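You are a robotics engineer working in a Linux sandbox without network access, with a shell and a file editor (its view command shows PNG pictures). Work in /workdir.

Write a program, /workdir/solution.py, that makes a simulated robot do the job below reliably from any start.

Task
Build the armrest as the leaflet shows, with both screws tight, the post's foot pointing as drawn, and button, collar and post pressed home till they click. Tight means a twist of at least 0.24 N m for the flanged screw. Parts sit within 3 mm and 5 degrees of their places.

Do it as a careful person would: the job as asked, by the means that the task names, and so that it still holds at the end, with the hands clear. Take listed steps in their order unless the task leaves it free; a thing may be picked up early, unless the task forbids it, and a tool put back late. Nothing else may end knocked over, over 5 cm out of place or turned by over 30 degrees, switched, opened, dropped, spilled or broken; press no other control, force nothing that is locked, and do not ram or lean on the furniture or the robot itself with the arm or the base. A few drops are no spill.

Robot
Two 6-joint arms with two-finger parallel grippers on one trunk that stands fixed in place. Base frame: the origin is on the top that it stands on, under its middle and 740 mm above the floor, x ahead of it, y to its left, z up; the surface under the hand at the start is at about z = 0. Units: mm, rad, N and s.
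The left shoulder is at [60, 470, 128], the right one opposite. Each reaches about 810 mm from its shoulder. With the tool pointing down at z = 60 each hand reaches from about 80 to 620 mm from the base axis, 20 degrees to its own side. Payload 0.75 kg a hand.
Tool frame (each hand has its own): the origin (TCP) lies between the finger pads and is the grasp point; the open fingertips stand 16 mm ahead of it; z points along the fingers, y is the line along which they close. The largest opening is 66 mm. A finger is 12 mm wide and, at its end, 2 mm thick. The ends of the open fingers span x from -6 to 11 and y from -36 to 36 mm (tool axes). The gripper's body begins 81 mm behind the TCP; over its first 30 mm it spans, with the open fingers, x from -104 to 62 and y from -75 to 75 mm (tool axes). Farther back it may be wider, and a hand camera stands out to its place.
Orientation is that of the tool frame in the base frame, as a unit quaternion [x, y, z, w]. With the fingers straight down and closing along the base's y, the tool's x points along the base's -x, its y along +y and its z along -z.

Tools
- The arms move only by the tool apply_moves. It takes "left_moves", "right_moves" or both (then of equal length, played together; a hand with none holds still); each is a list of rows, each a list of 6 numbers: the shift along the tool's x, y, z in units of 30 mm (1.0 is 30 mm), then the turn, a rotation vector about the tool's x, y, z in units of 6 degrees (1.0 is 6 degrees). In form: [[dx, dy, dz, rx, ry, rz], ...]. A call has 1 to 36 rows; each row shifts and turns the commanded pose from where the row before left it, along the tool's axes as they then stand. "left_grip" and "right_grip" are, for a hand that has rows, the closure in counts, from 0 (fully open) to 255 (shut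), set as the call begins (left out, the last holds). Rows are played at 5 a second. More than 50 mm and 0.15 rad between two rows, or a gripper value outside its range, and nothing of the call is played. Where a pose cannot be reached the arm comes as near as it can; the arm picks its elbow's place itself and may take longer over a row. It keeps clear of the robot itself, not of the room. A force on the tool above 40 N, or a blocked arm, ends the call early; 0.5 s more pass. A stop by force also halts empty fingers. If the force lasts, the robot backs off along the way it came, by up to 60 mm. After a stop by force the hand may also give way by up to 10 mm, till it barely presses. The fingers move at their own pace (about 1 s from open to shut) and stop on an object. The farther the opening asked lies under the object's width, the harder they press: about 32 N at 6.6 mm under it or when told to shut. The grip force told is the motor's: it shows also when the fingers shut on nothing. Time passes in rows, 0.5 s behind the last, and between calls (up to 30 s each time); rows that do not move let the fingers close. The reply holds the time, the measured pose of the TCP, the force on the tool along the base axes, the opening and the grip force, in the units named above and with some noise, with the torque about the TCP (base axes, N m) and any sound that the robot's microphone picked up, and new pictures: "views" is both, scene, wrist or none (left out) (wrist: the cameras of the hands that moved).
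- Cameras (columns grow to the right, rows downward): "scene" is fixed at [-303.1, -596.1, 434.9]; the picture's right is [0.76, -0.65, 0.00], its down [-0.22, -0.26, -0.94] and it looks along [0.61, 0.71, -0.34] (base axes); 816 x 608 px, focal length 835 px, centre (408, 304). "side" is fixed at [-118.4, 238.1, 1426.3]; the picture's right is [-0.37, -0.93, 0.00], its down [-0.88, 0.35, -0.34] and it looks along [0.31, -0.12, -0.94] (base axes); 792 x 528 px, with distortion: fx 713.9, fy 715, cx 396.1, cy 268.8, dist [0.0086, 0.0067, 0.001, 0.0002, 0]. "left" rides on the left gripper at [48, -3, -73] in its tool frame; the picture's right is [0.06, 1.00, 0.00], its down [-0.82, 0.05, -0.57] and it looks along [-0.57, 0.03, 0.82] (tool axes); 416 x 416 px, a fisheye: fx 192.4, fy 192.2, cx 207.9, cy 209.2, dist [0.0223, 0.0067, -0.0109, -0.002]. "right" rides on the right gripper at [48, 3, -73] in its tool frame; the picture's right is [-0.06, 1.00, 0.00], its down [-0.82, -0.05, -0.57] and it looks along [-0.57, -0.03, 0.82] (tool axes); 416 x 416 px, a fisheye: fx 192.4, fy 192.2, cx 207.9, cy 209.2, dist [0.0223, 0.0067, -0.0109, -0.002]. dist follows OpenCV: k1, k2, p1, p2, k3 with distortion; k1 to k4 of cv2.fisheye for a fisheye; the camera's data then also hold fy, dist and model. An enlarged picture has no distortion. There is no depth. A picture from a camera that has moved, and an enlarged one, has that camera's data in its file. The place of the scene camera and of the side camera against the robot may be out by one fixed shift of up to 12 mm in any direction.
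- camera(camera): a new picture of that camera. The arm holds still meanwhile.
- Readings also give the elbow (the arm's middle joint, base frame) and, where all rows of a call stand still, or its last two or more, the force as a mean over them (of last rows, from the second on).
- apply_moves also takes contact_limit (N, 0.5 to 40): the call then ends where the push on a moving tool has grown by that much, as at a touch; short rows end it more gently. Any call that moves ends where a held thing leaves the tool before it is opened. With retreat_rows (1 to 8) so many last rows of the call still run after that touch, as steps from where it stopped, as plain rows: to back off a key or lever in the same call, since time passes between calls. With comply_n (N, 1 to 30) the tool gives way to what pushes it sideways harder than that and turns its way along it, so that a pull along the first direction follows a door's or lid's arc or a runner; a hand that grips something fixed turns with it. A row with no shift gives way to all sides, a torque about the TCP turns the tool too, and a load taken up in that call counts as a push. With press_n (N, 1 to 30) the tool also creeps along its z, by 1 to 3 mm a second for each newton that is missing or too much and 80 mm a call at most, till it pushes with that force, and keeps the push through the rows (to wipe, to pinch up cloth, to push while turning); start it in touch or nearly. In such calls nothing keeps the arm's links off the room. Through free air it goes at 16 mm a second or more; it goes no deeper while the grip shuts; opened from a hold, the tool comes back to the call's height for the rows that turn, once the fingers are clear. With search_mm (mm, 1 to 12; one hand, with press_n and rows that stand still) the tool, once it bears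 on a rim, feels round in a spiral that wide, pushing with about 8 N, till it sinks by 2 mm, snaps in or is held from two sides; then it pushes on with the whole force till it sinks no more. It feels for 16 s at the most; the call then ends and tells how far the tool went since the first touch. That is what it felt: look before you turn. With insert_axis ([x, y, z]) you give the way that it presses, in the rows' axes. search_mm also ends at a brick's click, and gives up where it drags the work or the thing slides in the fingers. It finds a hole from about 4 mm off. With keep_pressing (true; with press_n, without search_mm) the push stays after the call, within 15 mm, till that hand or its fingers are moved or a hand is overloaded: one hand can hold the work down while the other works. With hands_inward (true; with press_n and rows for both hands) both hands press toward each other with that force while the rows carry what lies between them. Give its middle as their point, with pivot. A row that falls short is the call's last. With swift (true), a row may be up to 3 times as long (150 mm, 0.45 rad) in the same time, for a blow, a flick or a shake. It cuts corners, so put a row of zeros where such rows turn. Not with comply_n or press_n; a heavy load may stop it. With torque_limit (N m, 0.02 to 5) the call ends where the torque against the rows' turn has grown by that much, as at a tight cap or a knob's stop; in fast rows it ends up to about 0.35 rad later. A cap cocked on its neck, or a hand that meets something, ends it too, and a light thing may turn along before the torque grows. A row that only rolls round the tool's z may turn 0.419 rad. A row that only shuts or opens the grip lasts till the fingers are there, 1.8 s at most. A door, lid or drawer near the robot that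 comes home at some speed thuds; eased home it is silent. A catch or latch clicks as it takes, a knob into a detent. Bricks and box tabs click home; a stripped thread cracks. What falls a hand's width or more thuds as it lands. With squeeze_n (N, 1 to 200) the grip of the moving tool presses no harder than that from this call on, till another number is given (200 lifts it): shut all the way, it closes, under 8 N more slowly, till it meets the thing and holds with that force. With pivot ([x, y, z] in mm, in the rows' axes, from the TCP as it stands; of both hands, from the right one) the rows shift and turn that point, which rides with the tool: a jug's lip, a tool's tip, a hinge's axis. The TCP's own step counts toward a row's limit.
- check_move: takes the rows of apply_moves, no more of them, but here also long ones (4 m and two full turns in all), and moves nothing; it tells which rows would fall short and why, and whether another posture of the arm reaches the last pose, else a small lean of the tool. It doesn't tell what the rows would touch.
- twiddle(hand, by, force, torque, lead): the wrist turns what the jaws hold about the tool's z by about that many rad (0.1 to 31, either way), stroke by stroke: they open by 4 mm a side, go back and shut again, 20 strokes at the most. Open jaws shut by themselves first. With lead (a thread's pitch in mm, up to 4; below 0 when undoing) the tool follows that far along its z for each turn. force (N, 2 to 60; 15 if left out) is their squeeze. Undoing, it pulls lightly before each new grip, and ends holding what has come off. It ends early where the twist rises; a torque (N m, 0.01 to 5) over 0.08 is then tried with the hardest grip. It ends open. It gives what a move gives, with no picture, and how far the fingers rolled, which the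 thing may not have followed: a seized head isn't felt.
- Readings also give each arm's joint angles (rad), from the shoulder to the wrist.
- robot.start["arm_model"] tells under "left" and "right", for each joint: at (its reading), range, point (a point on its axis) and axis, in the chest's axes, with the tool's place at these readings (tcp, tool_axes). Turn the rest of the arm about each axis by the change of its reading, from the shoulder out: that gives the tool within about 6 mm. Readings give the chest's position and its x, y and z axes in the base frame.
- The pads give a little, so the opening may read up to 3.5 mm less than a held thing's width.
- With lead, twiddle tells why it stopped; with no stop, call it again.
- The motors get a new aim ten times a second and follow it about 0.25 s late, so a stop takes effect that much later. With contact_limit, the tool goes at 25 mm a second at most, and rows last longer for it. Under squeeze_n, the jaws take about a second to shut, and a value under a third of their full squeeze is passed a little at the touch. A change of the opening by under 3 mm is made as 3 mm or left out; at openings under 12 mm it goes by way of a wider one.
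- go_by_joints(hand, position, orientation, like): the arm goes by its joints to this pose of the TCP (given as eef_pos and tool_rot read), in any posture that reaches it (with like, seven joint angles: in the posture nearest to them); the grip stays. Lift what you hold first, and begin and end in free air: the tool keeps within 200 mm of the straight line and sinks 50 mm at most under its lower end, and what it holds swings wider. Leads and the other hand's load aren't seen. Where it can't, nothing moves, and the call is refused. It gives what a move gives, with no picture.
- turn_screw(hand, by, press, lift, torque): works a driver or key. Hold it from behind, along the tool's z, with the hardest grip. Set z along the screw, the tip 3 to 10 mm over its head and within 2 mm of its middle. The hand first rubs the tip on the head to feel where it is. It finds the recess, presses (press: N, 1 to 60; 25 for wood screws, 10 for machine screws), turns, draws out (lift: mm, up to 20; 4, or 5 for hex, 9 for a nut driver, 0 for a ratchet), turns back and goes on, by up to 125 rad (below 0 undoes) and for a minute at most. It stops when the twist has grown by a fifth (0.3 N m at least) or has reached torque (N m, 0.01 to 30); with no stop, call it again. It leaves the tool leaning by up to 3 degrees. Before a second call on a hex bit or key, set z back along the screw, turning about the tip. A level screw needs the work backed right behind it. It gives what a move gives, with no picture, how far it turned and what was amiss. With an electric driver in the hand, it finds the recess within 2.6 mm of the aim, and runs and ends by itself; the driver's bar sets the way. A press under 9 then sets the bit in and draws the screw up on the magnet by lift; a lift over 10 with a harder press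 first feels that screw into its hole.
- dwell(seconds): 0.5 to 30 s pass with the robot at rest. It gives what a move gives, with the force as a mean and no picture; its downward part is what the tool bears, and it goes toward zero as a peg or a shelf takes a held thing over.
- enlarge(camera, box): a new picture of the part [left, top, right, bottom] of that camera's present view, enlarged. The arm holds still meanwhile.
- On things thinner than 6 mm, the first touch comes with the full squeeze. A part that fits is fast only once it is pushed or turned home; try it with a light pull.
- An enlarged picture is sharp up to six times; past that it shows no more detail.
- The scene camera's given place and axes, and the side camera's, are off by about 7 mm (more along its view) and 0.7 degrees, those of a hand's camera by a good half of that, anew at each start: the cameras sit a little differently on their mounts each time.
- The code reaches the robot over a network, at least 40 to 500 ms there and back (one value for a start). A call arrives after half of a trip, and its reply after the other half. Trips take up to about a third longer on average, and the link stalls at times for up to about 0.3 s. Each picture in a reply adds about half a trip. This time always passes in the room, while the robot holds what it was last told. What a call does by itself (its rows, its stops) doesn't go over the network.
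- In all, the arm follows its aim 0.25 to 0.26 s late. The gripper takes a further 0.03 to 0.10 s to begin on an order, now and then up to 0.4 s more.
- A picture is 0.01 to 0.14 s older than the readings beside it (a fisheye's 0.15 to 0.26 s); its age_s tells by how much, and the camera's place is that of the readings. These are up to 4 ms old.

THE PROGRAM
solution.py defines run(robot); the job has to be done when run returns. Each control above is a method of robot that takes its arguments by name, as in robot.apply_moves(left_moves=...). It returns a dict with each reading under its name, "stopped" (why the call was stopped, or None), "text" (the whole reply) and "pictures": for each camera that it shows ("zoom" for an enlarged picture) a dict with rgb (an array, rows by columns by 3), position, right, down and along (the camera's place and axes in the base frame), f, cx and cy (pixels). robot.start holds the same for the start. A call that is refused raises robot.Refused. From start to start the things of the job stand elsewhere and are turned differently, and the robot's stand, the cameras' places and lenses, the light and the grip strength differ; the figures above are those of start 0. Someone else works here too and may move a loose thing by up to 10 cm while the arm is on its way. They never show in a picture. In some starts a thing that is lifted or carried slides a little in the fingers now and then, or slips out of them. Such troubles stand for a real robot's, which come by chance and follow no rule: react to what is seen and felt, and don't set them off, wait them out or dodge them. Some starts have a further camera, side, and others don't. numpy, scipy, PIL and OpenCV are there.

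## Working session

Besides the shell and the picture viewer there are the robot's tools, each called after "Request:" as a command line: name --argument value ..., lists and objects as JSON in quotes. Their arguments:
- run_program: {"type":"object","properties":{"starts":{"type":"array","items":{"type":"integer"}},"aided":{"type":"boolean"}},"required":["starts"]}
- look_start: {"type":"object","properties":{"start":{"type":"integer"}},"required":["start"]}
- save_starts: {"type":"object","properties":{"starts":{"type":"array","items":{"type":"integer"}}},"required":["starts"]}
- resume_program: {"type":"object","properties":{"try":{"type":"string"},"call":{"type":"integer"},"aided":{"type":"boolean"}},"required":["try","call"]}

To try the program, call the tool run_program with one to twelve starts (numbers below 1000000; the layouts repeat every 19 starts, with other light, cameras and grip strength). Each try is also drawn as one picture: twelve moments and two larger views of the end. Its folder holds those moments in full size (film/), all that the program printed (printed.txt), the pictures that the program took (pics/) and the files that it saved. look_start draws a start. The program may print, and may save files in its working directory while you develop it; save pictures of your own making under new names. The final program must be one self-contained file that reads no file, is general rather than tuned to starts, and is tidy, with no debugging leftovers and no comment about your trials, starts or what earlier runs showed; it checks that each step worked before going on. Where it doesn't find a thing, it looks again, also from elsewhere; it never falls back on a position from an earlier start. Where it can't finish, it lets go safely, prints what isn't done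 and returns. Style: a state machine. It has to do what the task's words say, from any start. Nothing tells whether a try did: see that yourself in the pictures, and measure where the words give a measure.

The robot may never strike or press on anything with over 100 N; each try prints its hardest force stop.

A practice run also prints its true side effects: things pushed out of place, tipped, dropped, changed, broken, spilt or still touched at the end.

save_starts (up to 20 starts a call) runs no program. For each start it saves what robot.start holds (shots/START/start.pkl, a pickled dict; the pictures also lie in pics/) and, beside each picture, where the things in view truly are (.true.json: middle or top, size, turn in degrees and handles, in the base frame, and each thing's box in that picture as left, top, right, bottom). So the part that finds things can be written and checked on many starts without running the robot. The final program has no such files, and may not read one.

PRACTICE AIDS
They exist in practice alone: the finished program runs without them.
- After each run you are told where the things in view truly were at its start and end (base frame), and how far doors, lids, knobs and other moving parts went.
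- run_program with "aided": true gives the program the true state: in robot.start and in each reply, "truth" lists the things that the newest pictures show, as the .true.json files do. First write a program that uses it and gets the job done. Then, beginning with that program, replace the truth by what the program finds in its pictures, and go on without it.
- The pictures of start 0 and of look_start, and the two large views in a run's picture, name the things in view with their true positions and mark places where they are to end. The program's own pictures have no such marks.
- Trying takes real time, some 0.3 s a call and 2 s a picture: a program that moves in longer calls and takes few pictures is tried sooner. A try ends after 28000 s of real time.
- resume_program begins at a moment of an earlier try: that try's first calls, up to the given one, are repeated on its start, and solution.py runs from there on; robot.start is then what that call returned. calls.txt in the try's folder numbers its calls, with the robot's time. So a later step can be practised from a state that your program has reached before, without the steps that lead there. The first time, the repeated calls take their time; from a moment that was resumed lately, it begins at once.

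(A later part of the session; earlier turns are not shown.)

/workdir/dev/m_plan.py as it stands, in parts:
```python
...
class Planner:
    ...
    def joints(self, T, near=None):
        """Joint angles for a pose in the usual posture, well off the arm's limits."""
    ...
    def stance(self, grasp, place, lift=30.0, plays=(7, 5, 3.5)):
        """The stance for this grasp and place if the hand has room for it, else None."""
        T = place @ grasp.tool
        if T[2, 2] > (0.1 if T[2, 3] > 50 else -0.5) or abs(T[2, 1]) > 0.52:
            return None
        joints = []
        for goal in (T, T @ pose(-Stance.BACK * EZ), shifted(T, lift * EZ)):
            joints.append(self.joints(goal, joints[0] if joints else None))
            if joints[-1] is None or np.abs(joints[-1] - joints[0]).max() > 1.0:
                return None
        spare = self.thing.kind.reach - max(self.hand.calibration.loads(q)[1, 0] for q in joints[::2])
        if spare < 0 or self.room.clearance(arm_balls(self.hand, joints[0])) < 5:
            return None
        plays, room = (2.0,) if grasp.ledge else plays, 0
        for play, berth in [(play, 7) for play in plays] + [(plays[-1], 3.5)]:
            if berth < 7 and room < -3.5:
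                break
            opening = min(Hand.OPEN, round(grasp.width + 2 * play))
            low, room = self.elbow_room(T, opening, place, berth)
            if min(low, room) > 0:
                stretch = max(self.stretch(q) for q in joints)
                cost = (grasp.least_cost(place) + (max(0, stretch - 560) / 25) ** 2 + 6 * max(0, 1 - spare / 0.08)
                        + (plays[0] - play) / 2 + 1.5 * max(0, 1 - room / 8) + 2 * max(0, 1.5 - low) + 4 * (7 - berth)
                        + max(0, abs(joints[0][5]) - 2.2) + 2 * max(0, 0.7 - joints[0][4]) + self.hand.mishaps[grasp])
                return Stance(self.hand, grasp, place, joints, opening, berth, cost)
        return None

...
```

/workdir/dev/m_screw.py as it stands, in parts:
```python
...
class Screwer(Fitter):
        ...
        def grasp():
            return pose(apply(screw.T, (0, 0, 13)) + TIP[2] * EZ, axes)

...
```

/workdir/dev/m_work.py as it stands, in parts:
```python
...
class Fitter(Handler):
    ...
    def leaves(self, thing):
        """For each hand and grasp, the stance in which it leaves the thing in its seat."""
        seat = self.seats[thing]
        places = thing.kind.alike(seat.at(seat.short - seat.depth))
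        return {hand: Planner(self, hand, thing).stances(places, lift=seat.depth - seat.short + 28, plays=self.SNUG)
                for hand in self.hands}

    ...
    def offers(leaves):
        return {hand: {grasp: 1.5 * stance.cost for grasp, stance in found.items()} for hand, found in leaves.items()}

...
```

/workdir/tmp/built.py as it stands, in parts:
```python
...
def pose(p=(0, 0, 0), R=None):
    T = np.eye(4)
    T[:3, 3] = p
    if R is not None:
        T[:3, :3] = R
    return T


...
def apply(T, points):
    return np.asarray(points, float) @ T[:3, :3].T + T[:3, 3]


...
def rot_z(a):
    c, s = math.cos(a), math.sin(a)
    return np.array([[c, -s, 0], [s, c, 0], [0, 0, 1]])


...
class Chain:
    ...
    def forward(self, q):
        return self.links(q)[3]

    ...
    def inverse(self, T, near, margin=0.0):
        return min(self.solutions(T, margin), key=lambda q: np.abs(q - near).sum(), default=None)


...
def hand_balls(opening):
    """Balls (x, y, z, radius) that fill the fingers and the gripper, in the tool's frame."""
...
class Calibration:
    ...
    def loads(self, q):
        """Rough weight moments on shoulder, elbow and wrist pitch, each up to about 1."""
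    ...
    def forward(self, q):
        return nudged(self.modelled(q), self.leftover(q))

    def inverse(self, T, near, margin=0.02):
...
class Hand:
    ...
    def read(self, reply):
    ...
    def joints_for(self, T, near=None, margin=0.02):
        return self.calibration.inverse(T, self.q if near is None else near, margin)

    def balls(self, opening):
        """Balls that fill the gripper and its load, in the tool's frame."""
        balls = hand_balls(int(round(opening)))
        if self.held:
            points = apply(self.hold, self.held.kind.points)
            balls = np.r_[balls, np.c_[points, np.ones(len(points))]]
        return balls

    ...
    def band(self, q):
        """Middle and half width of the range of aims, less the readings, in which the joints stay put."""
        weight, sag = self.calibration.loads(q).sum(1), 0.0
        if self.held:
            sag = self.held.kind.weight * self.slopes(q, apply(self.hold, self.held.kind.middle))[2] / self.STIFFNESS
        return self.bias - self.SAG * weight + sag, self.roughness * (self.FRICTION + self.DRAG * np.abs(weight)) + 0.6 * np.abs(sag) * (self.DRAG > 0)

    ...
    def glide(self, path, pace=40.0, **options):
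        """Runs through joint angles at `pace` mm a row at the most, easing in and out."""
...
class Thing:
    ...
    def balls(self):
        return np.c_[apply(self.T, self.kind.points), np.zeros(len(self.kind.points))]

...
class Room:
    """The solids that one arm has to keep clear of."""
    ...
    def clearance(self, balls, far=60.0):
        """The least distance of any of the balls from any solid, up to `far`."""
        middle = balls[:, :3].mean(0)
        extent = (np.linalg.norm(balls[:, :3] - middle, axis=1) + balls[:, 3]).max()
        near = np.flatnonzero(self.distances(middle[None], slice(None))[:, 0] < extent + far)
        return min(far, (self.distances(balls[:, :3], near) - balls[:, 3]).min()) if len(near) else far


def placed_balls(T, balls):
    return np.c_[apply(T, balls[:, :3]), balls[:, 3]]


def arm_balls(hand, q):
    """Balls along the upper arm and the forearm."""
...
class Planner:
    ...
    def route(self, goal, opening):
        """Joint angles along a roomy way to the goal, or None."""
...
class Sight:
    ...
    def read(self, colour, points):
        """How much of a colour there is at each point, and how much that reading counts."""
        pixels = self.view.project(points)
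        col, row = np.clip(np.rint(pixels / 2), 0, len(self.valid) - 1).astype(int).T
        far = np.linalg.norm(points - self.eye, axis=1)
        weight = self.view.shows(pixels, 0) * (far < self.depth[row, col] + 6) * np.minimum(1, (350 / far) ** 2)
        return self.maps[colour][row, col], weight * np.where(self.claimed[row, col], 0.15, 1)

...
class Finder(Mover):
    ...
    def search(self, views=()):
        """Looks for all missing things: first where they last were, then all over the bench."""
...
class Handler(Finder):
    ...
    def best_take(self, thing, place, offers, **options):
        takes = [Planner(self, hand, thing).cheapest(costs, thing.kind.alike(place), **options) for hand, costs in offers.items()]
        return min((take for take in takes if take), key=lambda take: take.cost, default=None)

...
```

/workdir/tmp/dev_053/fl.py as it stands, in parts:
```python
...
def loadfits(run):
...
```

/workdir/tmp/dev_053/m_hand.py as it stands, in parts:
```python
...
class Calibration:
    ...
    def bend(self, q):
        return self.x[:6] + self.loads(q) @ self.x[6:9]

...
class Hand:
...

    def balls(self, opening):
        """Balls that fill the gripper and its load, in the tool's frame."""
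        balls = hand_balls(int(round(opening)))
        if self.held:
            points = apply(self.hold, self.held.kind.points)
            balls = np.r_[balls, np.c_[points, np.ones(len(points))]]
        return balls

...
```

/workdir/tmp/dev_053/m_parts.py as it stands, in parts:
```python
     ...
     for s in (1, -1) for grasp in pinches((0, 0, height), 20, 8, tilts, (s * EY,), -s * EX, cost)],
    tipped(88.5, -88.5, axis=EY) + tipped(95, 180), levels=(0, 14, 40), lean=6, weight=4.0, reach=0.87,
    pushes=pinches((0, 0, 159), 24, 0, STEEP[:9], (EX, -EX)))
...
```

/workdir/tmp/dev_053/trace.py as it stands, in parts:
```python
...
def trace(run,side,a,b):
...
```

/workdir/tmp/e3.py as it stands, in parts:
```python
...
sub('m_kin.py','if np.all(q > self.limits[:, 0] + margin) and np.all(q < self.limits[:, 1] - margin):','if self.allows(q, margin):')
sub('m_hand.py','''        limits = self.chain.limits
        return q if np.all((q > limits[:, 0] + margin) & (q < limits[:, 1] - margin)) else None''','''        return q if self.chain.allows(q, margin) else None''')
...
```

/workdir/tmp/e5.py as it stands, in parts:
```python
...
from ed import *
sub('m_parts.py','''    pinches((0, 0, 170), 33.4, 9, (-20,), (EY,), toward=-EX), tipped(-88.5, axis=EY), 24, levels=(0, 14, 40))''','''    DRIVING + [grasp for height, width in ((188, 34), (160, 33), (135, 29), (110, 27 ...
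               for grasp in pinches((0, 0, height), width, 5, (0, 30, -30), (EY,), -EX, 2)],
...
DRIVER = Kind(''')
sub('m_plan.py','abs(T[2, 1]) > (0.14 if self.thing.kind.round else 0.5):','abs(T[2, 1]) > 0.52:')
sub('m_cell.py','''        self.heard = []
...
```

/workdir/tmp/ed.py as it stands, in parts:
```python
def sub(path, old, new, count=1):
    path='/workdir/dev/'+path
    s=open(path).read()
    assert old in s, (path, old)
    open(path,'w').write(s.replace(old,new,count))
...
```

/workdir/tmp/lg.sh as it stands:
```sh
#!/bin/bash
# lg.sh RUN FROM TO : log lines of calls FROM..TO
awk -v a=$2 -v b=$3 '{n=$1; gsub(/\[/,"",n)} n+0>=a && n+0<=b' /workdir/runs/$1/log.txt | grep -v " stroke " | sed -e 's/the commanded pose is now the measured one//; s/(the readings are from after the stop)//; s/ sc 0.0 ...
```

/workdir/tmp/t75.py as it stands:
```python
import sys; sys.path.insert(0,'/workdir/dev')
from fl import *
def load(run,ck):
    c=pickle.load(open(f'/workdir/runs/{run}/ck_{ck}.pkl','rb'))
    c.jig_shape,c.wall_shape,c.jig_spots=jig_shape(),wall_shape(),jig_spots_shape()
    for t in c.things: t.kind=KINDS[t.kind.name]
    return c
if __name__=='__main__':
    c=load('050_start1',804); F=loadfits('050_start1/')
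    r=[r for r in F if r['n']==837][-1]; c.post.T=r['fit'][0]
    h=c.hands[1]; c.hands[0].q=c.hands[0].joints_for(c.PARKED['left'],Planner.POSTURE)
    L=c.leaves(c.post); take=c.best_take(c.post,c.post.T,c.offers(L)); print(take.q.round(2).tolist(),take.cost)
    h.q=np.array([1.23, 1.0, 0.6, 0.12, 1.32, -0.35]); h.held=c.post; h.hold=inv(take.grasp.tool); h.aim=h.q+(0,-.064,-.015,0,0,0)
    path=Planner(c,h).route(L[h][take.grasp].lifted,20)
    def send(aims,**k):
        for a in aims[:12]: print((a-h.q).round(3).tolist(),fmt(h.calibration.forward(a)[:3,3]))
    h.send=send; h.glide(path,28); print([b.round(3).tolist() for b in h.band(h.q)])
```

```bash
cd /workdir && cat > tmp/t110.py <<'E'
from t75 import *
run,ck,n=sys.argv[1],int(sys.argv[2]),int(sys.argv[3])
c=load(run,ck); F=loadfits(run)
r=[r for r in F if r['n']<n and r['kind']=='post' and r['by']=='inspect'][-1]; c.post.T=r['fit'][0]
h=c.hands[1]; c.hands[0].q=c.hands[0].joints_for(c.PARKED['left'],Planner.POSTURE)
L=c.leaves(c.post); take=c.best_take(c.post,c.post.T,c.offers(L)); print(take.q.round(2).tolist(),take.cost,take.grasp.point)
h.q=take.lifted; h.held=c.post; h.hold=inv(take.grasp.tool); h.aim=h.q+(0,-.064,-.015,0,0,0)
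pl=Planner(c,h); path=pl.route(L[h][take.grasp].lifted,20); print('goal',path[-1].round(2))
rooms={t.kind.name:Room([(t.kind.shape,t.T)]) for t in c.things if t is not c.post and t.T is not None}; rooms['jig']=Room([(c.jig_shape,c.jig)])
def send(aims,**k):
    for a in aims[:13]:
        a=a-h.band(a)[0]; T=h.calibration.forward(a); P=placed_balls(T,h.balls(20)); nh=len(hand_balls(20))
        cl=lambda B:min((round(R.clearance(B)),k) for k,R in rooms.items())
        print((1e3*(a-h.q)).round().astype(int).tolist(),fmt(apply(T,h.hold[:3,3])),'load %.2f'%h.calibration.loads(a)[1,0],'hand',cl(P[:nh]),'post',cl(P[nh:]),'arm',cl(arm_balls(h,a)),'low %.0f'%P[nh:,2].min())
h.send=send; h.glide(path,28)
E
cd tmp; python t110.py 054_start39 845 890; python t110.py 054_start37 749 763; python t110.py 054_start45 590 602
```

```text
[1.3, 0.87, 0.9, -0.06, 1.13, 0.29] 23.759306977491953 [  0.   0. 111.]
goal [0.7 0.3 1.4 1.3 0.8 1.6]
[-2, -33, -52, 3, 51, -9] [290.2 217.3 86.8] load 0.84 hand (60, 'button') post (46, 'jig') arm (60, 'button') low 62
[-2, -37, -125, 5, 129, -16] [289.8 216.2 111.3] load 0.84 hand (60, 'button') post (60, 'button') arm (60, 'button') low 86
[-22, -55, -131, 46, 133, 55] [301.6 210.1 124.4] load 0.84 hand (60, 'button') post (60, 'button') arm (60, 'button') low 98
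[-48, -77, -100, 97, 107, 135] [315.0 201.6 126.9] load 0.83 hand (60, 'button') post (60, 'button') arm (60, 'button') low 101
[-74, -99, -84, 148, 89, 215] [328.2 193.5 135.0] load 0.83 hand (60, 'button') post (60, 'button') arm (60, 'button') low 111
[-99, -121, -69, 198, 71, 295] [340.7 184.6 142.5] load 0.82 hand (60, 'button') post (60, 'button') arm (60, 'button') low 121
[-125, -143, -54, 249, 54, 375] [352.2 175.1 149.5] load 0.82 hand (60, 'button') post (60, 'button') arm (60, 'button') low 128
[-150, -164, -38, 300, 36, 455] [362.7 165.1 156.0] load 0.81 hand (60, 'button') post (60, 'button') arm (60, 'button') low 135
[-176, -186, -23, 350, 18, 534] [372.1 154.9 162.1] load 0.81 hand (60, 'button') post (60, 'button') arm (60, 'button') low 142
[-201, -208, -8, 401, 0, 614] [380.5 144.4 167.9] load 0.80 hand (60, 'button') post (60, 'button') arm (60, 'button') low 148
[-227, -229, 7, 451, -18, 693] [387.6 133.9 173.5] load 0.79 hand (60, 'button') post (60, 'button') arm (60, 'button') low 155
[-252, -251, 23, 502, -36, 773] [393.5 123.5 178.9] load 0.79 hand (60, 'button') post (55, 'collar') arm (60, 'button') low 161
[-278, -273, 38, 552, -54, 852] [398.3 113.3 184.3] load 0.78 hand (60, 'button') post (50, 'collar') arm (60, 'button') low 168
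[0.48, 0.86, 0.94, 0.49, 1.19, -1.14] 35.85412356016494 [  0.   0. 111.]
goal [0.7 0.2 1.4 1.  0.9 1.8]
[-3, -15, -60, -6, 48, 25] [556.9 -2.8 80.8] load 0.84 hand (28, 'leaflet') post (38, 'leaflet') arm (60, 'button') low 57
[-3, 4, -147, -11, 122, 63] [557.6 -1.9 95.2] load 0.84 hand (33, 'leaflet') post (44, 'leaflet') arm (60, 'button') low 72
[-3, 25, -244, -17, 205, 105] [557.1 -2.2 110.7] load 0.84 hand (38, 'leaflet') post (52, 'leaflet') arm (60, 'button') low 89
[-3, 44, -343, -23, 290, 149] [555.5 -4.1 126.9] load 0.85 hand (44, 'leaflet') post (60, 'button') arm (60, 'button') low 106
[9, -40, -322, 1, 291, 252] [552.1 2.0 176.8] load 0.82 hand (60, 'button') post (60, 'button') arm (60, 'button') low 150
[19, -68, -279, 26, 254, 376] [558.3 7.9 184.2] load 0.82 hand (60, 'button') post (60, 'button') arm (60, 'button') low 155
[28, -96, -239, 52, 224, 499] [562.7 11.8 190.6] load 0.81 hand (60, 'button') post (60, 'button') arm (60, 'button') low 162
[37, -123, -199, 76, 194, 622] [566.4 14.4 196.1] load 0.80 hand (60, 'button') post (60, 'button') arm (60, 'button') low 168
[46, -151, -159, 101, 164, 743] [569.1 15.7 200.4] load 0.80 hand (60, 'button') post (60, 'button') arm (60, 'button') low 175
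[55, -178, -120, 126, 135, 864] [570.7 15.9 203.6] load 0.79 hand (60, 'button') post (60, 'button') arm (60, 'button') low 182
[64, -204, -81, 150, 105, 983] [571.2 15.2 205.8] load 0.78 hand (60, 'button') post (60, 'button') arm (60, 'button') low 185
[73, -231, -42, 174, 76, 1102] [570.4 13.7 206.9] load 0.77 hand (60, 'button') post (60, 'button') arm (60, 'button') low 187
[82, -257, -3, 198, 47, 1220] [568.3 11.5 207.1] load 0.77 hand (60, 'button') post (60, 'button') arm (60, 'button') low 188
[0.48, 0.95, 0.7, 0.05, 1.54, -1.79] 39.895094565620035 [  0.   0. 122.]
goal [0.7 0.3 1.6 1.5 1.  1.3]
[-2, -53, -13, -2, 32, 5] [490.1 -102.0 83.2] load 0.83 hand (33, 'leaflet') post (35, 'jig') arm (60, 'button') low 62
[-3, -90, -20, 0, 76, 9] [483.9 -104.9 106.6] load 0.82 hand (48, 'leaflet') post (45, 'jig') arm (60, 'button') low 86
[6, -120, 19, 42, 60, 101] [482.6 -89.0 117.9] load 0.82 hand (55, 'leaflet') post (40, 'jig') arm (60, 'button') low 90
[13, -144, 52, 95, 31, 226] [488.1 -69.9 130.4] load 0.81 hand (60, 'button') post (43, 'jig') arm (60, 'button') low 94
[20, -168, 85, 148, 2, 348] [494.2 -53.1 143.5] load 0.81 hand (60, 'button') post (49, 'jig') arm (60, 'button') low 100
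[26, -192, 118, 199, -26, 469] [500.7 -38.6 156.6] load 0.80 hand (60, 'button') post (55, 'jig') arm (60, 'button') low 105
[33, -216, 149, 250, -54, 588] [507.5 -26.4 169.5] load 0.79 hand (60, 'button') post (60, 'button') arm (60, 'button') low 111
[39, -239, 181, 300, -81, 706] [514.5 -16.5 181.8] load 0.79 hand (60, 'button') post (60, 'button') arm (60, 'button') low 117
[45, -262, 212, 350, -108, 822] [521.4 -8.7 193.3] load 0.78 hand (60, 'button') post (60, 'button') arm (60, 'button') low 123
[52, -284, 242, 399, -135, 936] [528.1 -3.0 203.8] load 0.78 hand (60, 'button') post (60, 'button') arm (60, 'button') low 130
[58, -306, 273, 447, -162, 1050] [534.4 1.0 213.1] load 0.77 hand (60, 'button') post (52, 'collar') arm (60, 'button') low 138
[64, -328, 303, 495, -188, 1161] [540.1 3.3 221.1] load 0.76 hand (60, 'button') post (46, 'collar') arm (60, 'button') low 147
[70, -350, 332, 542, -213, 1272] [545.1 4.1 227.6] load 0.76 hand (60, 'button') post (45, 'collar') arm (60, 'button') low 156
```

```bash
cd /workdir && cat > tmp/t111.py <<'E'
import re,glob,math
rows=[]
for r in sorted(glob.glob('/workdir/runs/0[45]*')):
    try: log=open(r+'/log.txt').read().split('\n'); tr={int(l.split()[0]):l for l in open(r+'/trace.txt')}
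    except Exception: continue
    kind=None
    for i,l in enumerate(log):
        p=l.split()
        if len(p)>4 and p[2]=='pick': kind=p[4]; tilt=p[6]
        if len(p)>4 and p[2]=='closed' and kind=='post':
            n=int(p[0])
            if n not in tr or n+1 not in tr: continue
            f=lambda l,k:[float(x) for x in l.split('|')[k].split()[1:]]
            P=[float(x) for x in re.search(r'\| \[([^\]]*)\]',tr[n]).group(1).split()]
            d=math.hypot(P[0]-60,P[1]-(470 if p[3]=='l' else -470))
            nxt=[k for k in range(n+2,n+5) if k in tr and 'drive' in tr[k]]
            stop=[x for x in log[i:i+4] if 'stopped' in x and x.startswith('  [')]
            rows.append((d,r[14:],p[3],p[1],tilt,'lift dq %d a-q %d ld %d'%(f(tr[n+1],1)[1],f(tr[n+1],2)[1],f(tr[n+1],3)[1]), 'drive dq %d'%f(tr[nxt[0]],1)[1] if nxt else '', stop[0][30:90] if stop else ''))
seen={}
for r in sorted(rows):
    if r[0]>520 and seen.setdefault((r[1],r[2],round(r[0]/20)),r) is r: print('%.0f'%r[0],*r[1:])
E
python tmp/t111.py
```

```text
534 049_start2 r 1070s 1.50 lift dq -15 a-q -55 ld -32 drive dq -247 
538 051_start32 r 1072s 15.50 lift dq -14 a-q -72 ld -45 drive dq -579 
542 053_start40 r 996s 1.50 lift dq -26 a-q -56 ld -31 drive dq -271 
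544 053_start43 r 1470s 6.50 lift dq -34 a-q -61 ld -31 drive dq -390 
545 054_start43 r 1018s 15.50 lift dq -26 a-q -64 ld -38 drive dq -466 
545 050_start5 r 1058s 15.50 lift dq -16 a-q -59 ld -32 drive dq -474 
559 054_start49 r 1013s 1.50 lift dq -23 a-q -61 ld -35 drive dq -792 
563 054_start48 l 1186s 10.97 lift dq -7 a-q -79 ld -47 drive dq -937 
566 051_start30 r 1025s 1.50 lift dq -9 a-q -75 ld -48 drive dq -839 
566 054_start45 r 976s 1.50 lift dq 1 a-q -67 ld -37 drive dq -944 
567 051_start20 r 1665s 15.50 lift dq -24 a-q -61 ld -32 drive dq -302 
568 051_start29 l 1419s 10.90 lift dq -2 a-q -75 ld -45 drive dq -848 
576 053_start41 r 1256s 8.15 lift dq -22 a-q -55 ld -31 drive dq -440 
578 050_start7 r 997s 1.50 lift dq -9 a-q -78 ld -52 drive dq -841 
580 051_start35 l 117s 33.03 lift dq -20 a-q -74 ld -42 drive dq -227 
584 051_start29 r 1472s 15.50 lift dq -19 a-q -67 ld -38 drive dq -487 
586 050_start3 r 1278s 8.11 lift dq 1 a-q -76 ld -49 drive dq -475 
587 053_start36 r 1054s 27.55 lift dq -19 a-q -75 ld -40 drive dq -624 
589 054_start39 l 1181s 27.28 lift dq -30 a-q -68 ld -41 drive dq -410 
589 050_start1 l 1193s 27.60 lift dq -25 a-q -63 ld -35 drive dq -435 
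589 051_start20 l 1443s 27.92 lift dq -23 a-q -67 ld -41 drive dq -432 
590 054_start37 r 1160s 16.93 lift dq -4 a-q -69 ld -40 drive dq -2  row 5 (right hand): the arm was blocked; the commanded pose
591 054_start37 r 1194s 16.83 lift dq -5 a-q -79 ld -49 drive dq -2  row 5 (right hand): the arm was blocked; the commanded pose
599 050_start16 l 114s 20.81 lift dq -9 a-q -69 ld -36 drive dq -43 row 5 (left hand): the force on the tool passed its limit at
601 054_start39 r 1842s 6.50 lift dq 9 a-q -17 ld -46 drive dq -12 n row 4 (right hand): the force on the tool passed its limit
612 054_start39 r 1538s 15.50 lift dq -3 a-q -94 ld -55 drive dq -3 n row 6 (right hand): the arm was blocked; the commanded pos
621 054_start48 r 1234s 26.50 lift dq -32 a-q -71 ld -41 drive dq -484 
624 050_start1 r 1466s 15.50 lift dq 1 a-q -50 ld -47 drive dq -1  row 4 (right hand): the force on the tool passed its limit 
638 050_start1 r 1577s 26.50 lift dq -20 a-q -74 ld -46 drive dq -2  row 7 (right hand): the arm was blocked; the commanded pose
```

```bash
cd /workdir && tmp/lg.sh 054_start39 752 845 150 | grep -E "pick|put|large|TROUBLE|leave" | cut -c1-140; echo ...; tmp/lg.sh 054_start39 990 1400 170 | grep -E "pick|put|large|TROUBLE|leave|stopped|lowered" | cut -c1-150 | tail -32; echo; tmp/lg.sh 054_start37 763 921 170 | grep -E "pick|put|TROUBLE|leave" | cut -c1-120
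```

```text
752 1162s pick l post 20 27.28 1.79 34
776 1196s put l post [0.85 0.76 0.18] [-4.9 1.7 2.3]
795 1220s large  post sh 0.91 n 1148 sc 1.69 moved  p [500.9 405.3 22.3] tilt 89 ERR [-1.24 0.29 0.35] yaw 30 tilt 88 z -4.0 #99
799 1226s pick r collar 38.40 29.97 24.24 45
810 1246s leave r 29.97 8.08 46
845 1281s pick l post 20 6.50 0.07 34
...
  [1097 apply_moves] stopped in row 7 (right hand): the force on the tool passed its limit at 40 N ;  None
1097 TROUBLE POST Stopped: the right hand was stopped: stopped in row 7 (right hand): the force on the tool passed its limit at 40 N ;  ['step', 'do_p
  [1101 apply_moves] stopped in row 5 (right hand): the arm was blocked;  None
  [1105 apply_moves] stopped in row 3 (right hand): the arm was blocked;  None
  [1108 apply_moves] stopped in row 1 (right hand): the arm was blocked;  None
1151 1713s large  post sh 0.88 n 662 sc 1.55 moved  p [224.5 210.5 27.6] tilt 93 ERR [0.12 -0.21 -0.41] yaw -116 tilt 93 z 0.0 #131
1151 1713s pick l post 20 10.56 0.32 34
1179 1749s put l post [-0.47 -0.38 1.43] [-2.5 1.6 6.0]
1189 1763s large  post sh 0.92 n 664 sc 1.61 moved  p [215.1 164.9 20.8] tilt 88 ERR [-0.32 -0.87 -1.18] yaw 60 tilt 88 z -4.0 #134
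1189 1763s pick r post 20 6.50 24.27 34
1205 1788s leave r 81.96 10.95 28
  [1206 apply_moves] stopped in row 4 (right hand): the force on the tool passed its limit at 40 N ;  None
1206 TROUBLE POST Stopped: the right hand was stopped: stopped in row 4 (right hand): the force on the tool passed its limit at 40 N ;  ['step', 'do_p
  [1211 apply_moves] stopped in row 3 (right hand): the force on the tool passed its limit at 40 N ;  None
1220 1805s put r post [-1.26 -1.12 -1.39] [9.5 34.9 -3.0]
1231 1820s large  post sh 0.91 n 679 sc 1.63 moved  p [214.5 164.3 20.8] tilt 88 ERR [0.07 -0.47 -1.24] yaw 60 tilt 88 z -4.0 #137
1231 1820s pick r post 20 6.50 27.86 34
1245 1843s leave r 81.96 12.45 28
  [1246 apply_moves] stopped in row 4 (right hand): the force on the tool passed its limit at 40 N ;  None
1246 TROUBLE POST Stopped: the right hand was stopped: stopped in row 4 (right hand): the force on the tool passed its limit at 40 N ;  ['step', 'do_p
1257 1855s put r post [0.20 -0.15 1.42] [5.3 11.5 7.3]
1268 1871s large  post sh 0.93 n 698 sc 1.64 moved  p [214.8 165.1 20.8] tilt 88 ERR [-0.62 -0.66 -1.21] yaw 60 tilt 88 z -4.0 #140
1268 1871s pick r post 20 6.50 31.85 34
1284 1896s leave r 81.96 13.95 28
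  [1285 apply_moves] stopped in row 4 (right hand): the force on the tool passed its limit at 40 N ;  None
1285 TROUBLE POST Stopped: the right hand was stopped: stopped in row 4 (right hand): the force on the tool passed its limit at 40 N ;  ['step', 'do_p
  [1291 apply_moves] stopped in row 1 (right hand): the arm was blocked;  None
  [1295 apply_moves] stopped in row 3 (right hand): the force on the tool passed its limit at 40 N ;  None
1307 1924s put r post [1.91 0.14 0.35] [3.7 10.6 6.8]
1318 1939s large  post sh 0.90 n 676 sc 1.61 moved  p [216.3 165.7 20.9] tilt 88 ERR [-0.16 -0.09 -1.09] yaw 60 tilt 88 z -4.0 #143
1318 1939s pick r post 20 15.50 20.01 34
1329 1960s leave r 72.96 10.02 28

763 TROUBLE POST Stopped: the right hand was stopped: stopped in row 10 (right hand): the force on the tool passed its l
777 1137s put r post [-0.78 -0.50 1.28] [-10.7 -4.8 -2.3]
787 1147s pick r post 20 16.93 20.49 34
797 1162s leave r 73.03 8.53 28
798 TROUBLE POST Stopped: the right hand was stopped: stopped in row 5 (right hand): the arm was blocked;  ['step', 'do_
806 1170s put r post [0.16 0.42 0.45] [22.1 12.8 -3.7]
816 1181s pick r post 20 16.83 24.21 34
826 1196s leave r 73.03 10.03 28
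827 TROUBLE POST Stopped: the right hand was stopped: stopped in row 5 (right hand): the arm was blocked;  ['step', 'do_
835 1205s put r post [-0.14 -0.01 0.44] [22.6 13.2 -3.6]
845 1215s pick r post 20 26.66 10.73 34
849 1227s pick r post 20 28.80 27.07 27
872 1256s put r post [0.9 -1.1 5.0] [-2.9 -0.8 6.3]
882 1268s pick r post 20 6.50 16.52 34
893 1283s leave r 82.03 10.97 28
```

```bash
cd /workdir && cat > tmp/t112.py <<'E'
from t75 import *
c=load('054_start39',845)
rows=[]
for d in sorted(glob.glob('/workdir/runs/0[45]*')):
    run=os.path.basename(d)
    try: log=open(d+'/log.txt').read().split('\n'); F=loadfits(run)
    except Exception: continue
    kind=None
    for i,l in enumerate(log):
        p=l.split()
        if len(p)>4 and p[2]=='pick': kind=p[4]
        if len(p)>4 and p[2]=='closed' and kind=='post':
            n=int(p[0]); r=[r for r in F if r['n']<n and r['kind']=='post' and r['by']=='inspect']
            if not r or 'T' not in r[-1]: continue
            r=r[-1]; h=c.hands[int(p[3]=='r')]; T=r['T']@pose(42*EZ)
            q=h.chain.inverse(T,Planner.POSTURE,-0.2)
            if q is None: continue
            L=h.calibration.loads(q)[1,0]; lever=(apply(r['fit'][0],(0,12,100))-h.chain.shoulder)@rot_z(q[0])[:,0]
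            stop=[x for x in log[i:i+4] if 'stopped' in x and x.startswith('  [') and 'left the tool' not in x]
            rows.append((L+4*lever/11500,L,lever,run,p[3],p[1],'STOP' if stop else ''))
seen={}
for r in sorted(rows):
    if r[0]>0.95 and seen.setdefault((r[3],r[4],r[6],round(r[0]/0.02)),r) is r: print('%.3f %.3f %.0f'%r[:3],*r[3:])
print(c.hands[1].chain.limits.round(2).tolist(),c.hands[1].chain.crank)
E
cd tmp; python t112.py
```

```text
0.952 0.763 542 049_start2 r 1070s 
0.960 0.773 537 050_start5 r 1058s 
0.961 0.775 536 054_start43 r 1018s 
0.962 0.781 519 049_start0 r 1025s 
0.965 0.785 519 048_start0 r 992s 
0.971 0.779 551 053_start40 r 996s 
0.973 0.792 520 051_start32 r 1072s 
0.973 0.770 582 051_start20 r 1665s 
0.978 0.790 540 053_start43 r 1470s 
0.980 0.774 591 051_start35 l 117s 
1.000 0.790 604 051_start20 l 1443s 
1.001 0.806 561 054_start49 r 1013s 
1.004 0.794 604 050_start1 l 1193s 
1.005 0.795 603 054_start39 l 1181s 
1.005 0.797 598 051_start29 r 1472s 
1.015 0.818 567 051_start30 r 1025s 
1.021 0.829 554 054_start45 r 976s 
1.024 0.833 549 054_start48 l 1186s 
1.026 0.830 564 053_start41 r 1256s 
1.030 0.837 553 054_start45 r 938s STOP
1.031 0.831 574 053_start36 r 1054s 
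1.031 0.839 553 051_start29 l 1419s 
1.034 0.817 624 054_start48 r 1234s 
1.040 0.844 565 050_start7 r 997s 
1.049 0.845 588 054_start37 r 1117s STOP
1.051 0.833 628 054_start37 r 1243s 
1.052 0.834 628 054_start39 r 1958s 
1.054 0.854 575 050_start3 r 1278s 
1.054 0.843 607 050_start16 l 114s STOP
1.062 0.857 590 054_start37 r 1160s STOP
1.065 0.845 634 054_start39 r 1538s STOP
1.069 0.846 642 050_start1 r 1682s STOP
1.071 0.848 640 050_start1 r 1577s STOP
1.076 0.857 630 054_start39 r 1390s STOP
1.090 0.868 639 050_start1 r 1466s STOP
[[-3.05, 1.34], [-1.82, 1.22], [0.03, 3.11], [-3.05, 3.05], [-1.83, 2.2], [-3.05, 3.05]] 0.19587418636984746
```

```bash
cd /workdir && cat > tmp/e1.py <<'E'
from ed import *
sub('m_plan.py','''        spare = self.thing.kind.reach - max(self.hand.calibration.loads(q)[1, 0] for q in joints[::2])
''','''        kind = self.thing.kind
        spare = kind.reach - max(self.hand.burden(q, kind.weight, apply(place, kind.middle)) for q in joints[::2])
''')
sub('m_hand.py','''    def balls(self, opening):''','''    def burden(self, q, weight, point):
        """The load on the shoulder with a weight held at a point. The shoulder lifts a little over 1."""
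        return self.calibration.loads(q + self.calibration.bend(q))[1, 0] + weight * math.dist(point[:2], self.chain.shoulder[:2]) / 11500

    def balls(self, opening):''')
sub('m_parts.py','reach=0.87','reach=1.025')
E
cd tmp && python e1.py && sed -n 30,60p t50.py; (timeout 560 python t50.py 0 0 1 2 3 4 5 6 7 8 9 > o1.txt 2>&1 & timeout 560 python t50.py 0 10 11 12 13 14 15 16 17 18 > o2.txt 2>&1; wait); cat o1.txt o2.txt | sed -e 's/ pla:.*drv:1//; s/ spr:[^ ]* but:[^ ]*//' | cut -c1-260
```

```text
    if driver:
        h=c.hands[1]; take=c.best_take(c.driver,c.driver.T,{h:dict.fromkeys(DRIVING,0)}); c.line+=' drv:'+('%.0f'%take.cost if take else 'NONE')
    for f in (c.do_spring,c.do_button,c.do_collar,c.do_post): f()
    print(c.line,flush=True)
if __name__=='__main__':
    for n in (range(int(sys.argv[1]),19,2) if len(sys.argv)==2 else map(int,sys.argv[2:])): dry(fake_job(n),f'{n:2d}')
 0 A[7s] col:r20/20(3,w78) pos:r16/73(16,w78)
 1 <scr l0/0 z5 to [185.0 60.0] tilt 180> A[14s] <pos l28/16 z122 to [500.0 405.0] tilt 88> col:r30/30(24,w86) <pos l7/7 z122 to [170.0 120.0] tilt 88> pos:r16/73(16,w77)
 2 A[8s] col:r20/20(2,w76) <pos r15/19 z95 to [500.0 -420.0] tilt 88> pos:r16/73(13,w65)
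 3 A[7s] col:r30/30(9,w88) <pos l0/7 z122 to [170.0 120.0] tilt 88> pos:r16/73(16,w77)
 4 A[7s] pla:l0/0(2,w79) sle:l10/10(0,w74) scr:r0/0(2,w62) scr:l0/0(1,w65) drv:2 col:r10/10(1,w69) pos:r11/73(13,w62)
 5 A[6s] col:r20/20(8,w81) pos:r15/73(14,w77)
 6 A[6s] col:r30/30(10,w84) <scr r20/19 z170 to [140.0 -225.0] tilt 88> pos:r28/73(14,w65)
 7 A[9s] col:r20/20(2,w75) <pos r2/2 z95 to [140.0 -210.0] tilt 88> pos:r16/73(13,w65)
 8 A[7s] col:r20/20(2,w76) pos:r16/73(13,w65)
 9 A[8s] col:l20/20(2,w71) pos:r16/73(17,w73)
10 A[9s] col:r20/20(2,w78) <pos r11/19 z95 to [140.0 -210.0] tilt 88> pos:r16/73(13,w65)
11 A[8s] col:r20/20(2,w76) <pos r20/19 z95 to [140.0 -210.0] tilt 88> pos:r16/73(13,w65)
12 <scr r20/20 z13 to [365.0 -225.0] tilt 0> A[16s] <spr l15/0 z18 to [230.0 90.0] tilt 90> col:r20/20(2,w76) pos:r16/73(16,w74)
13 A[6s] <col r0/0 z15 to [440.0 -360.0] tilt 0> col:r20/20(2,w76) pos:r22/73(17,w81)
14 A[7s] col:l10/10(1,w81) pos:r16/73(13,w66)
15 A[13s] <spr l0/0 z18 to [260.0 150.0] tilt 90> col:r30/30(5,w78) pos:r16/73(13,w71)
16 <pos l33/60 z45 to [470.0 375.0] tilt 180> A[19s] col:r20/20(5,w78) <pos l73/19 z95 to [455.0 405.0] tilt 88> pos:l16/73(13,w67)
17 A[8s] col:r20/20(3,w78) pos:r16/73(16,w72)
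18 A[7s] col:r40/40(7,w69) pos:r16/73(14,w74)
```

```bash
cd /workdir && wc -l dev/*.py && ls runs | tail -15 && cat tmp/lg.sh tmp/tr.sh
```

```text
   100 dev/aid.py
    40 dev/ba2.py
    45 dev/basic.py
    29 dev/fake.py
    26 dev/fl.py
    88 dev/m_cell.py
   193 dev/m_find.py
   104 dev/m_geom.py
   421 dev/m_hand.py
   177 dev/m_job.py
    90 dev/m_kin.py
    77 dev/m_move.py
   159 dev/m_parts.py
   215 dev/m_plan.py
   202 dev/m_screw.py
   226 dev/m_shapes.py
   280 dev/m_skill.py
   151 dev/m_stock.py
   406 dev/m_vision.py
   265 dev/m_work.py
    31 dev/mover.py
    73 dev/param.py
    29 dev/sv.py
    23 dev/trace.py
    36 dev/util.py
  3486 total
053_start41
053_start43
053_start44
054_start23
054_start37
054_start38
054_start39
054_start42
054_start43
054_start44
054_start45
054_start46
054_start47
054_start48
054_start49
#!/bin/bash
# lg.sh RUN FROM TO : log lines of calls FROM..TO
awk -v a=$2 -v b=$3 '{n=$1; gsub(/\[/,"",n)} n+0>=a && n+0<=b' /workdir/runs/$1/log.txt | grep -v " stroke " | sed -e 's/the commanded pose is now the measured one//; s/(the readings are from after the stop)//; s/ sc 0.00//; s/m_hand.//' | cut -c1-${4:-175}
#!/bin/bash
awk -v a=$2 -v b=$3 '$1>=a && $1<=b' /workdir/runs/$1/trace.txt | awk -F'|' -v full=$4 '{ if(full) print substr($1,1,20),$2,$3,$5; else print substr($1,1,20),$5}' | tr -s ' '
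```

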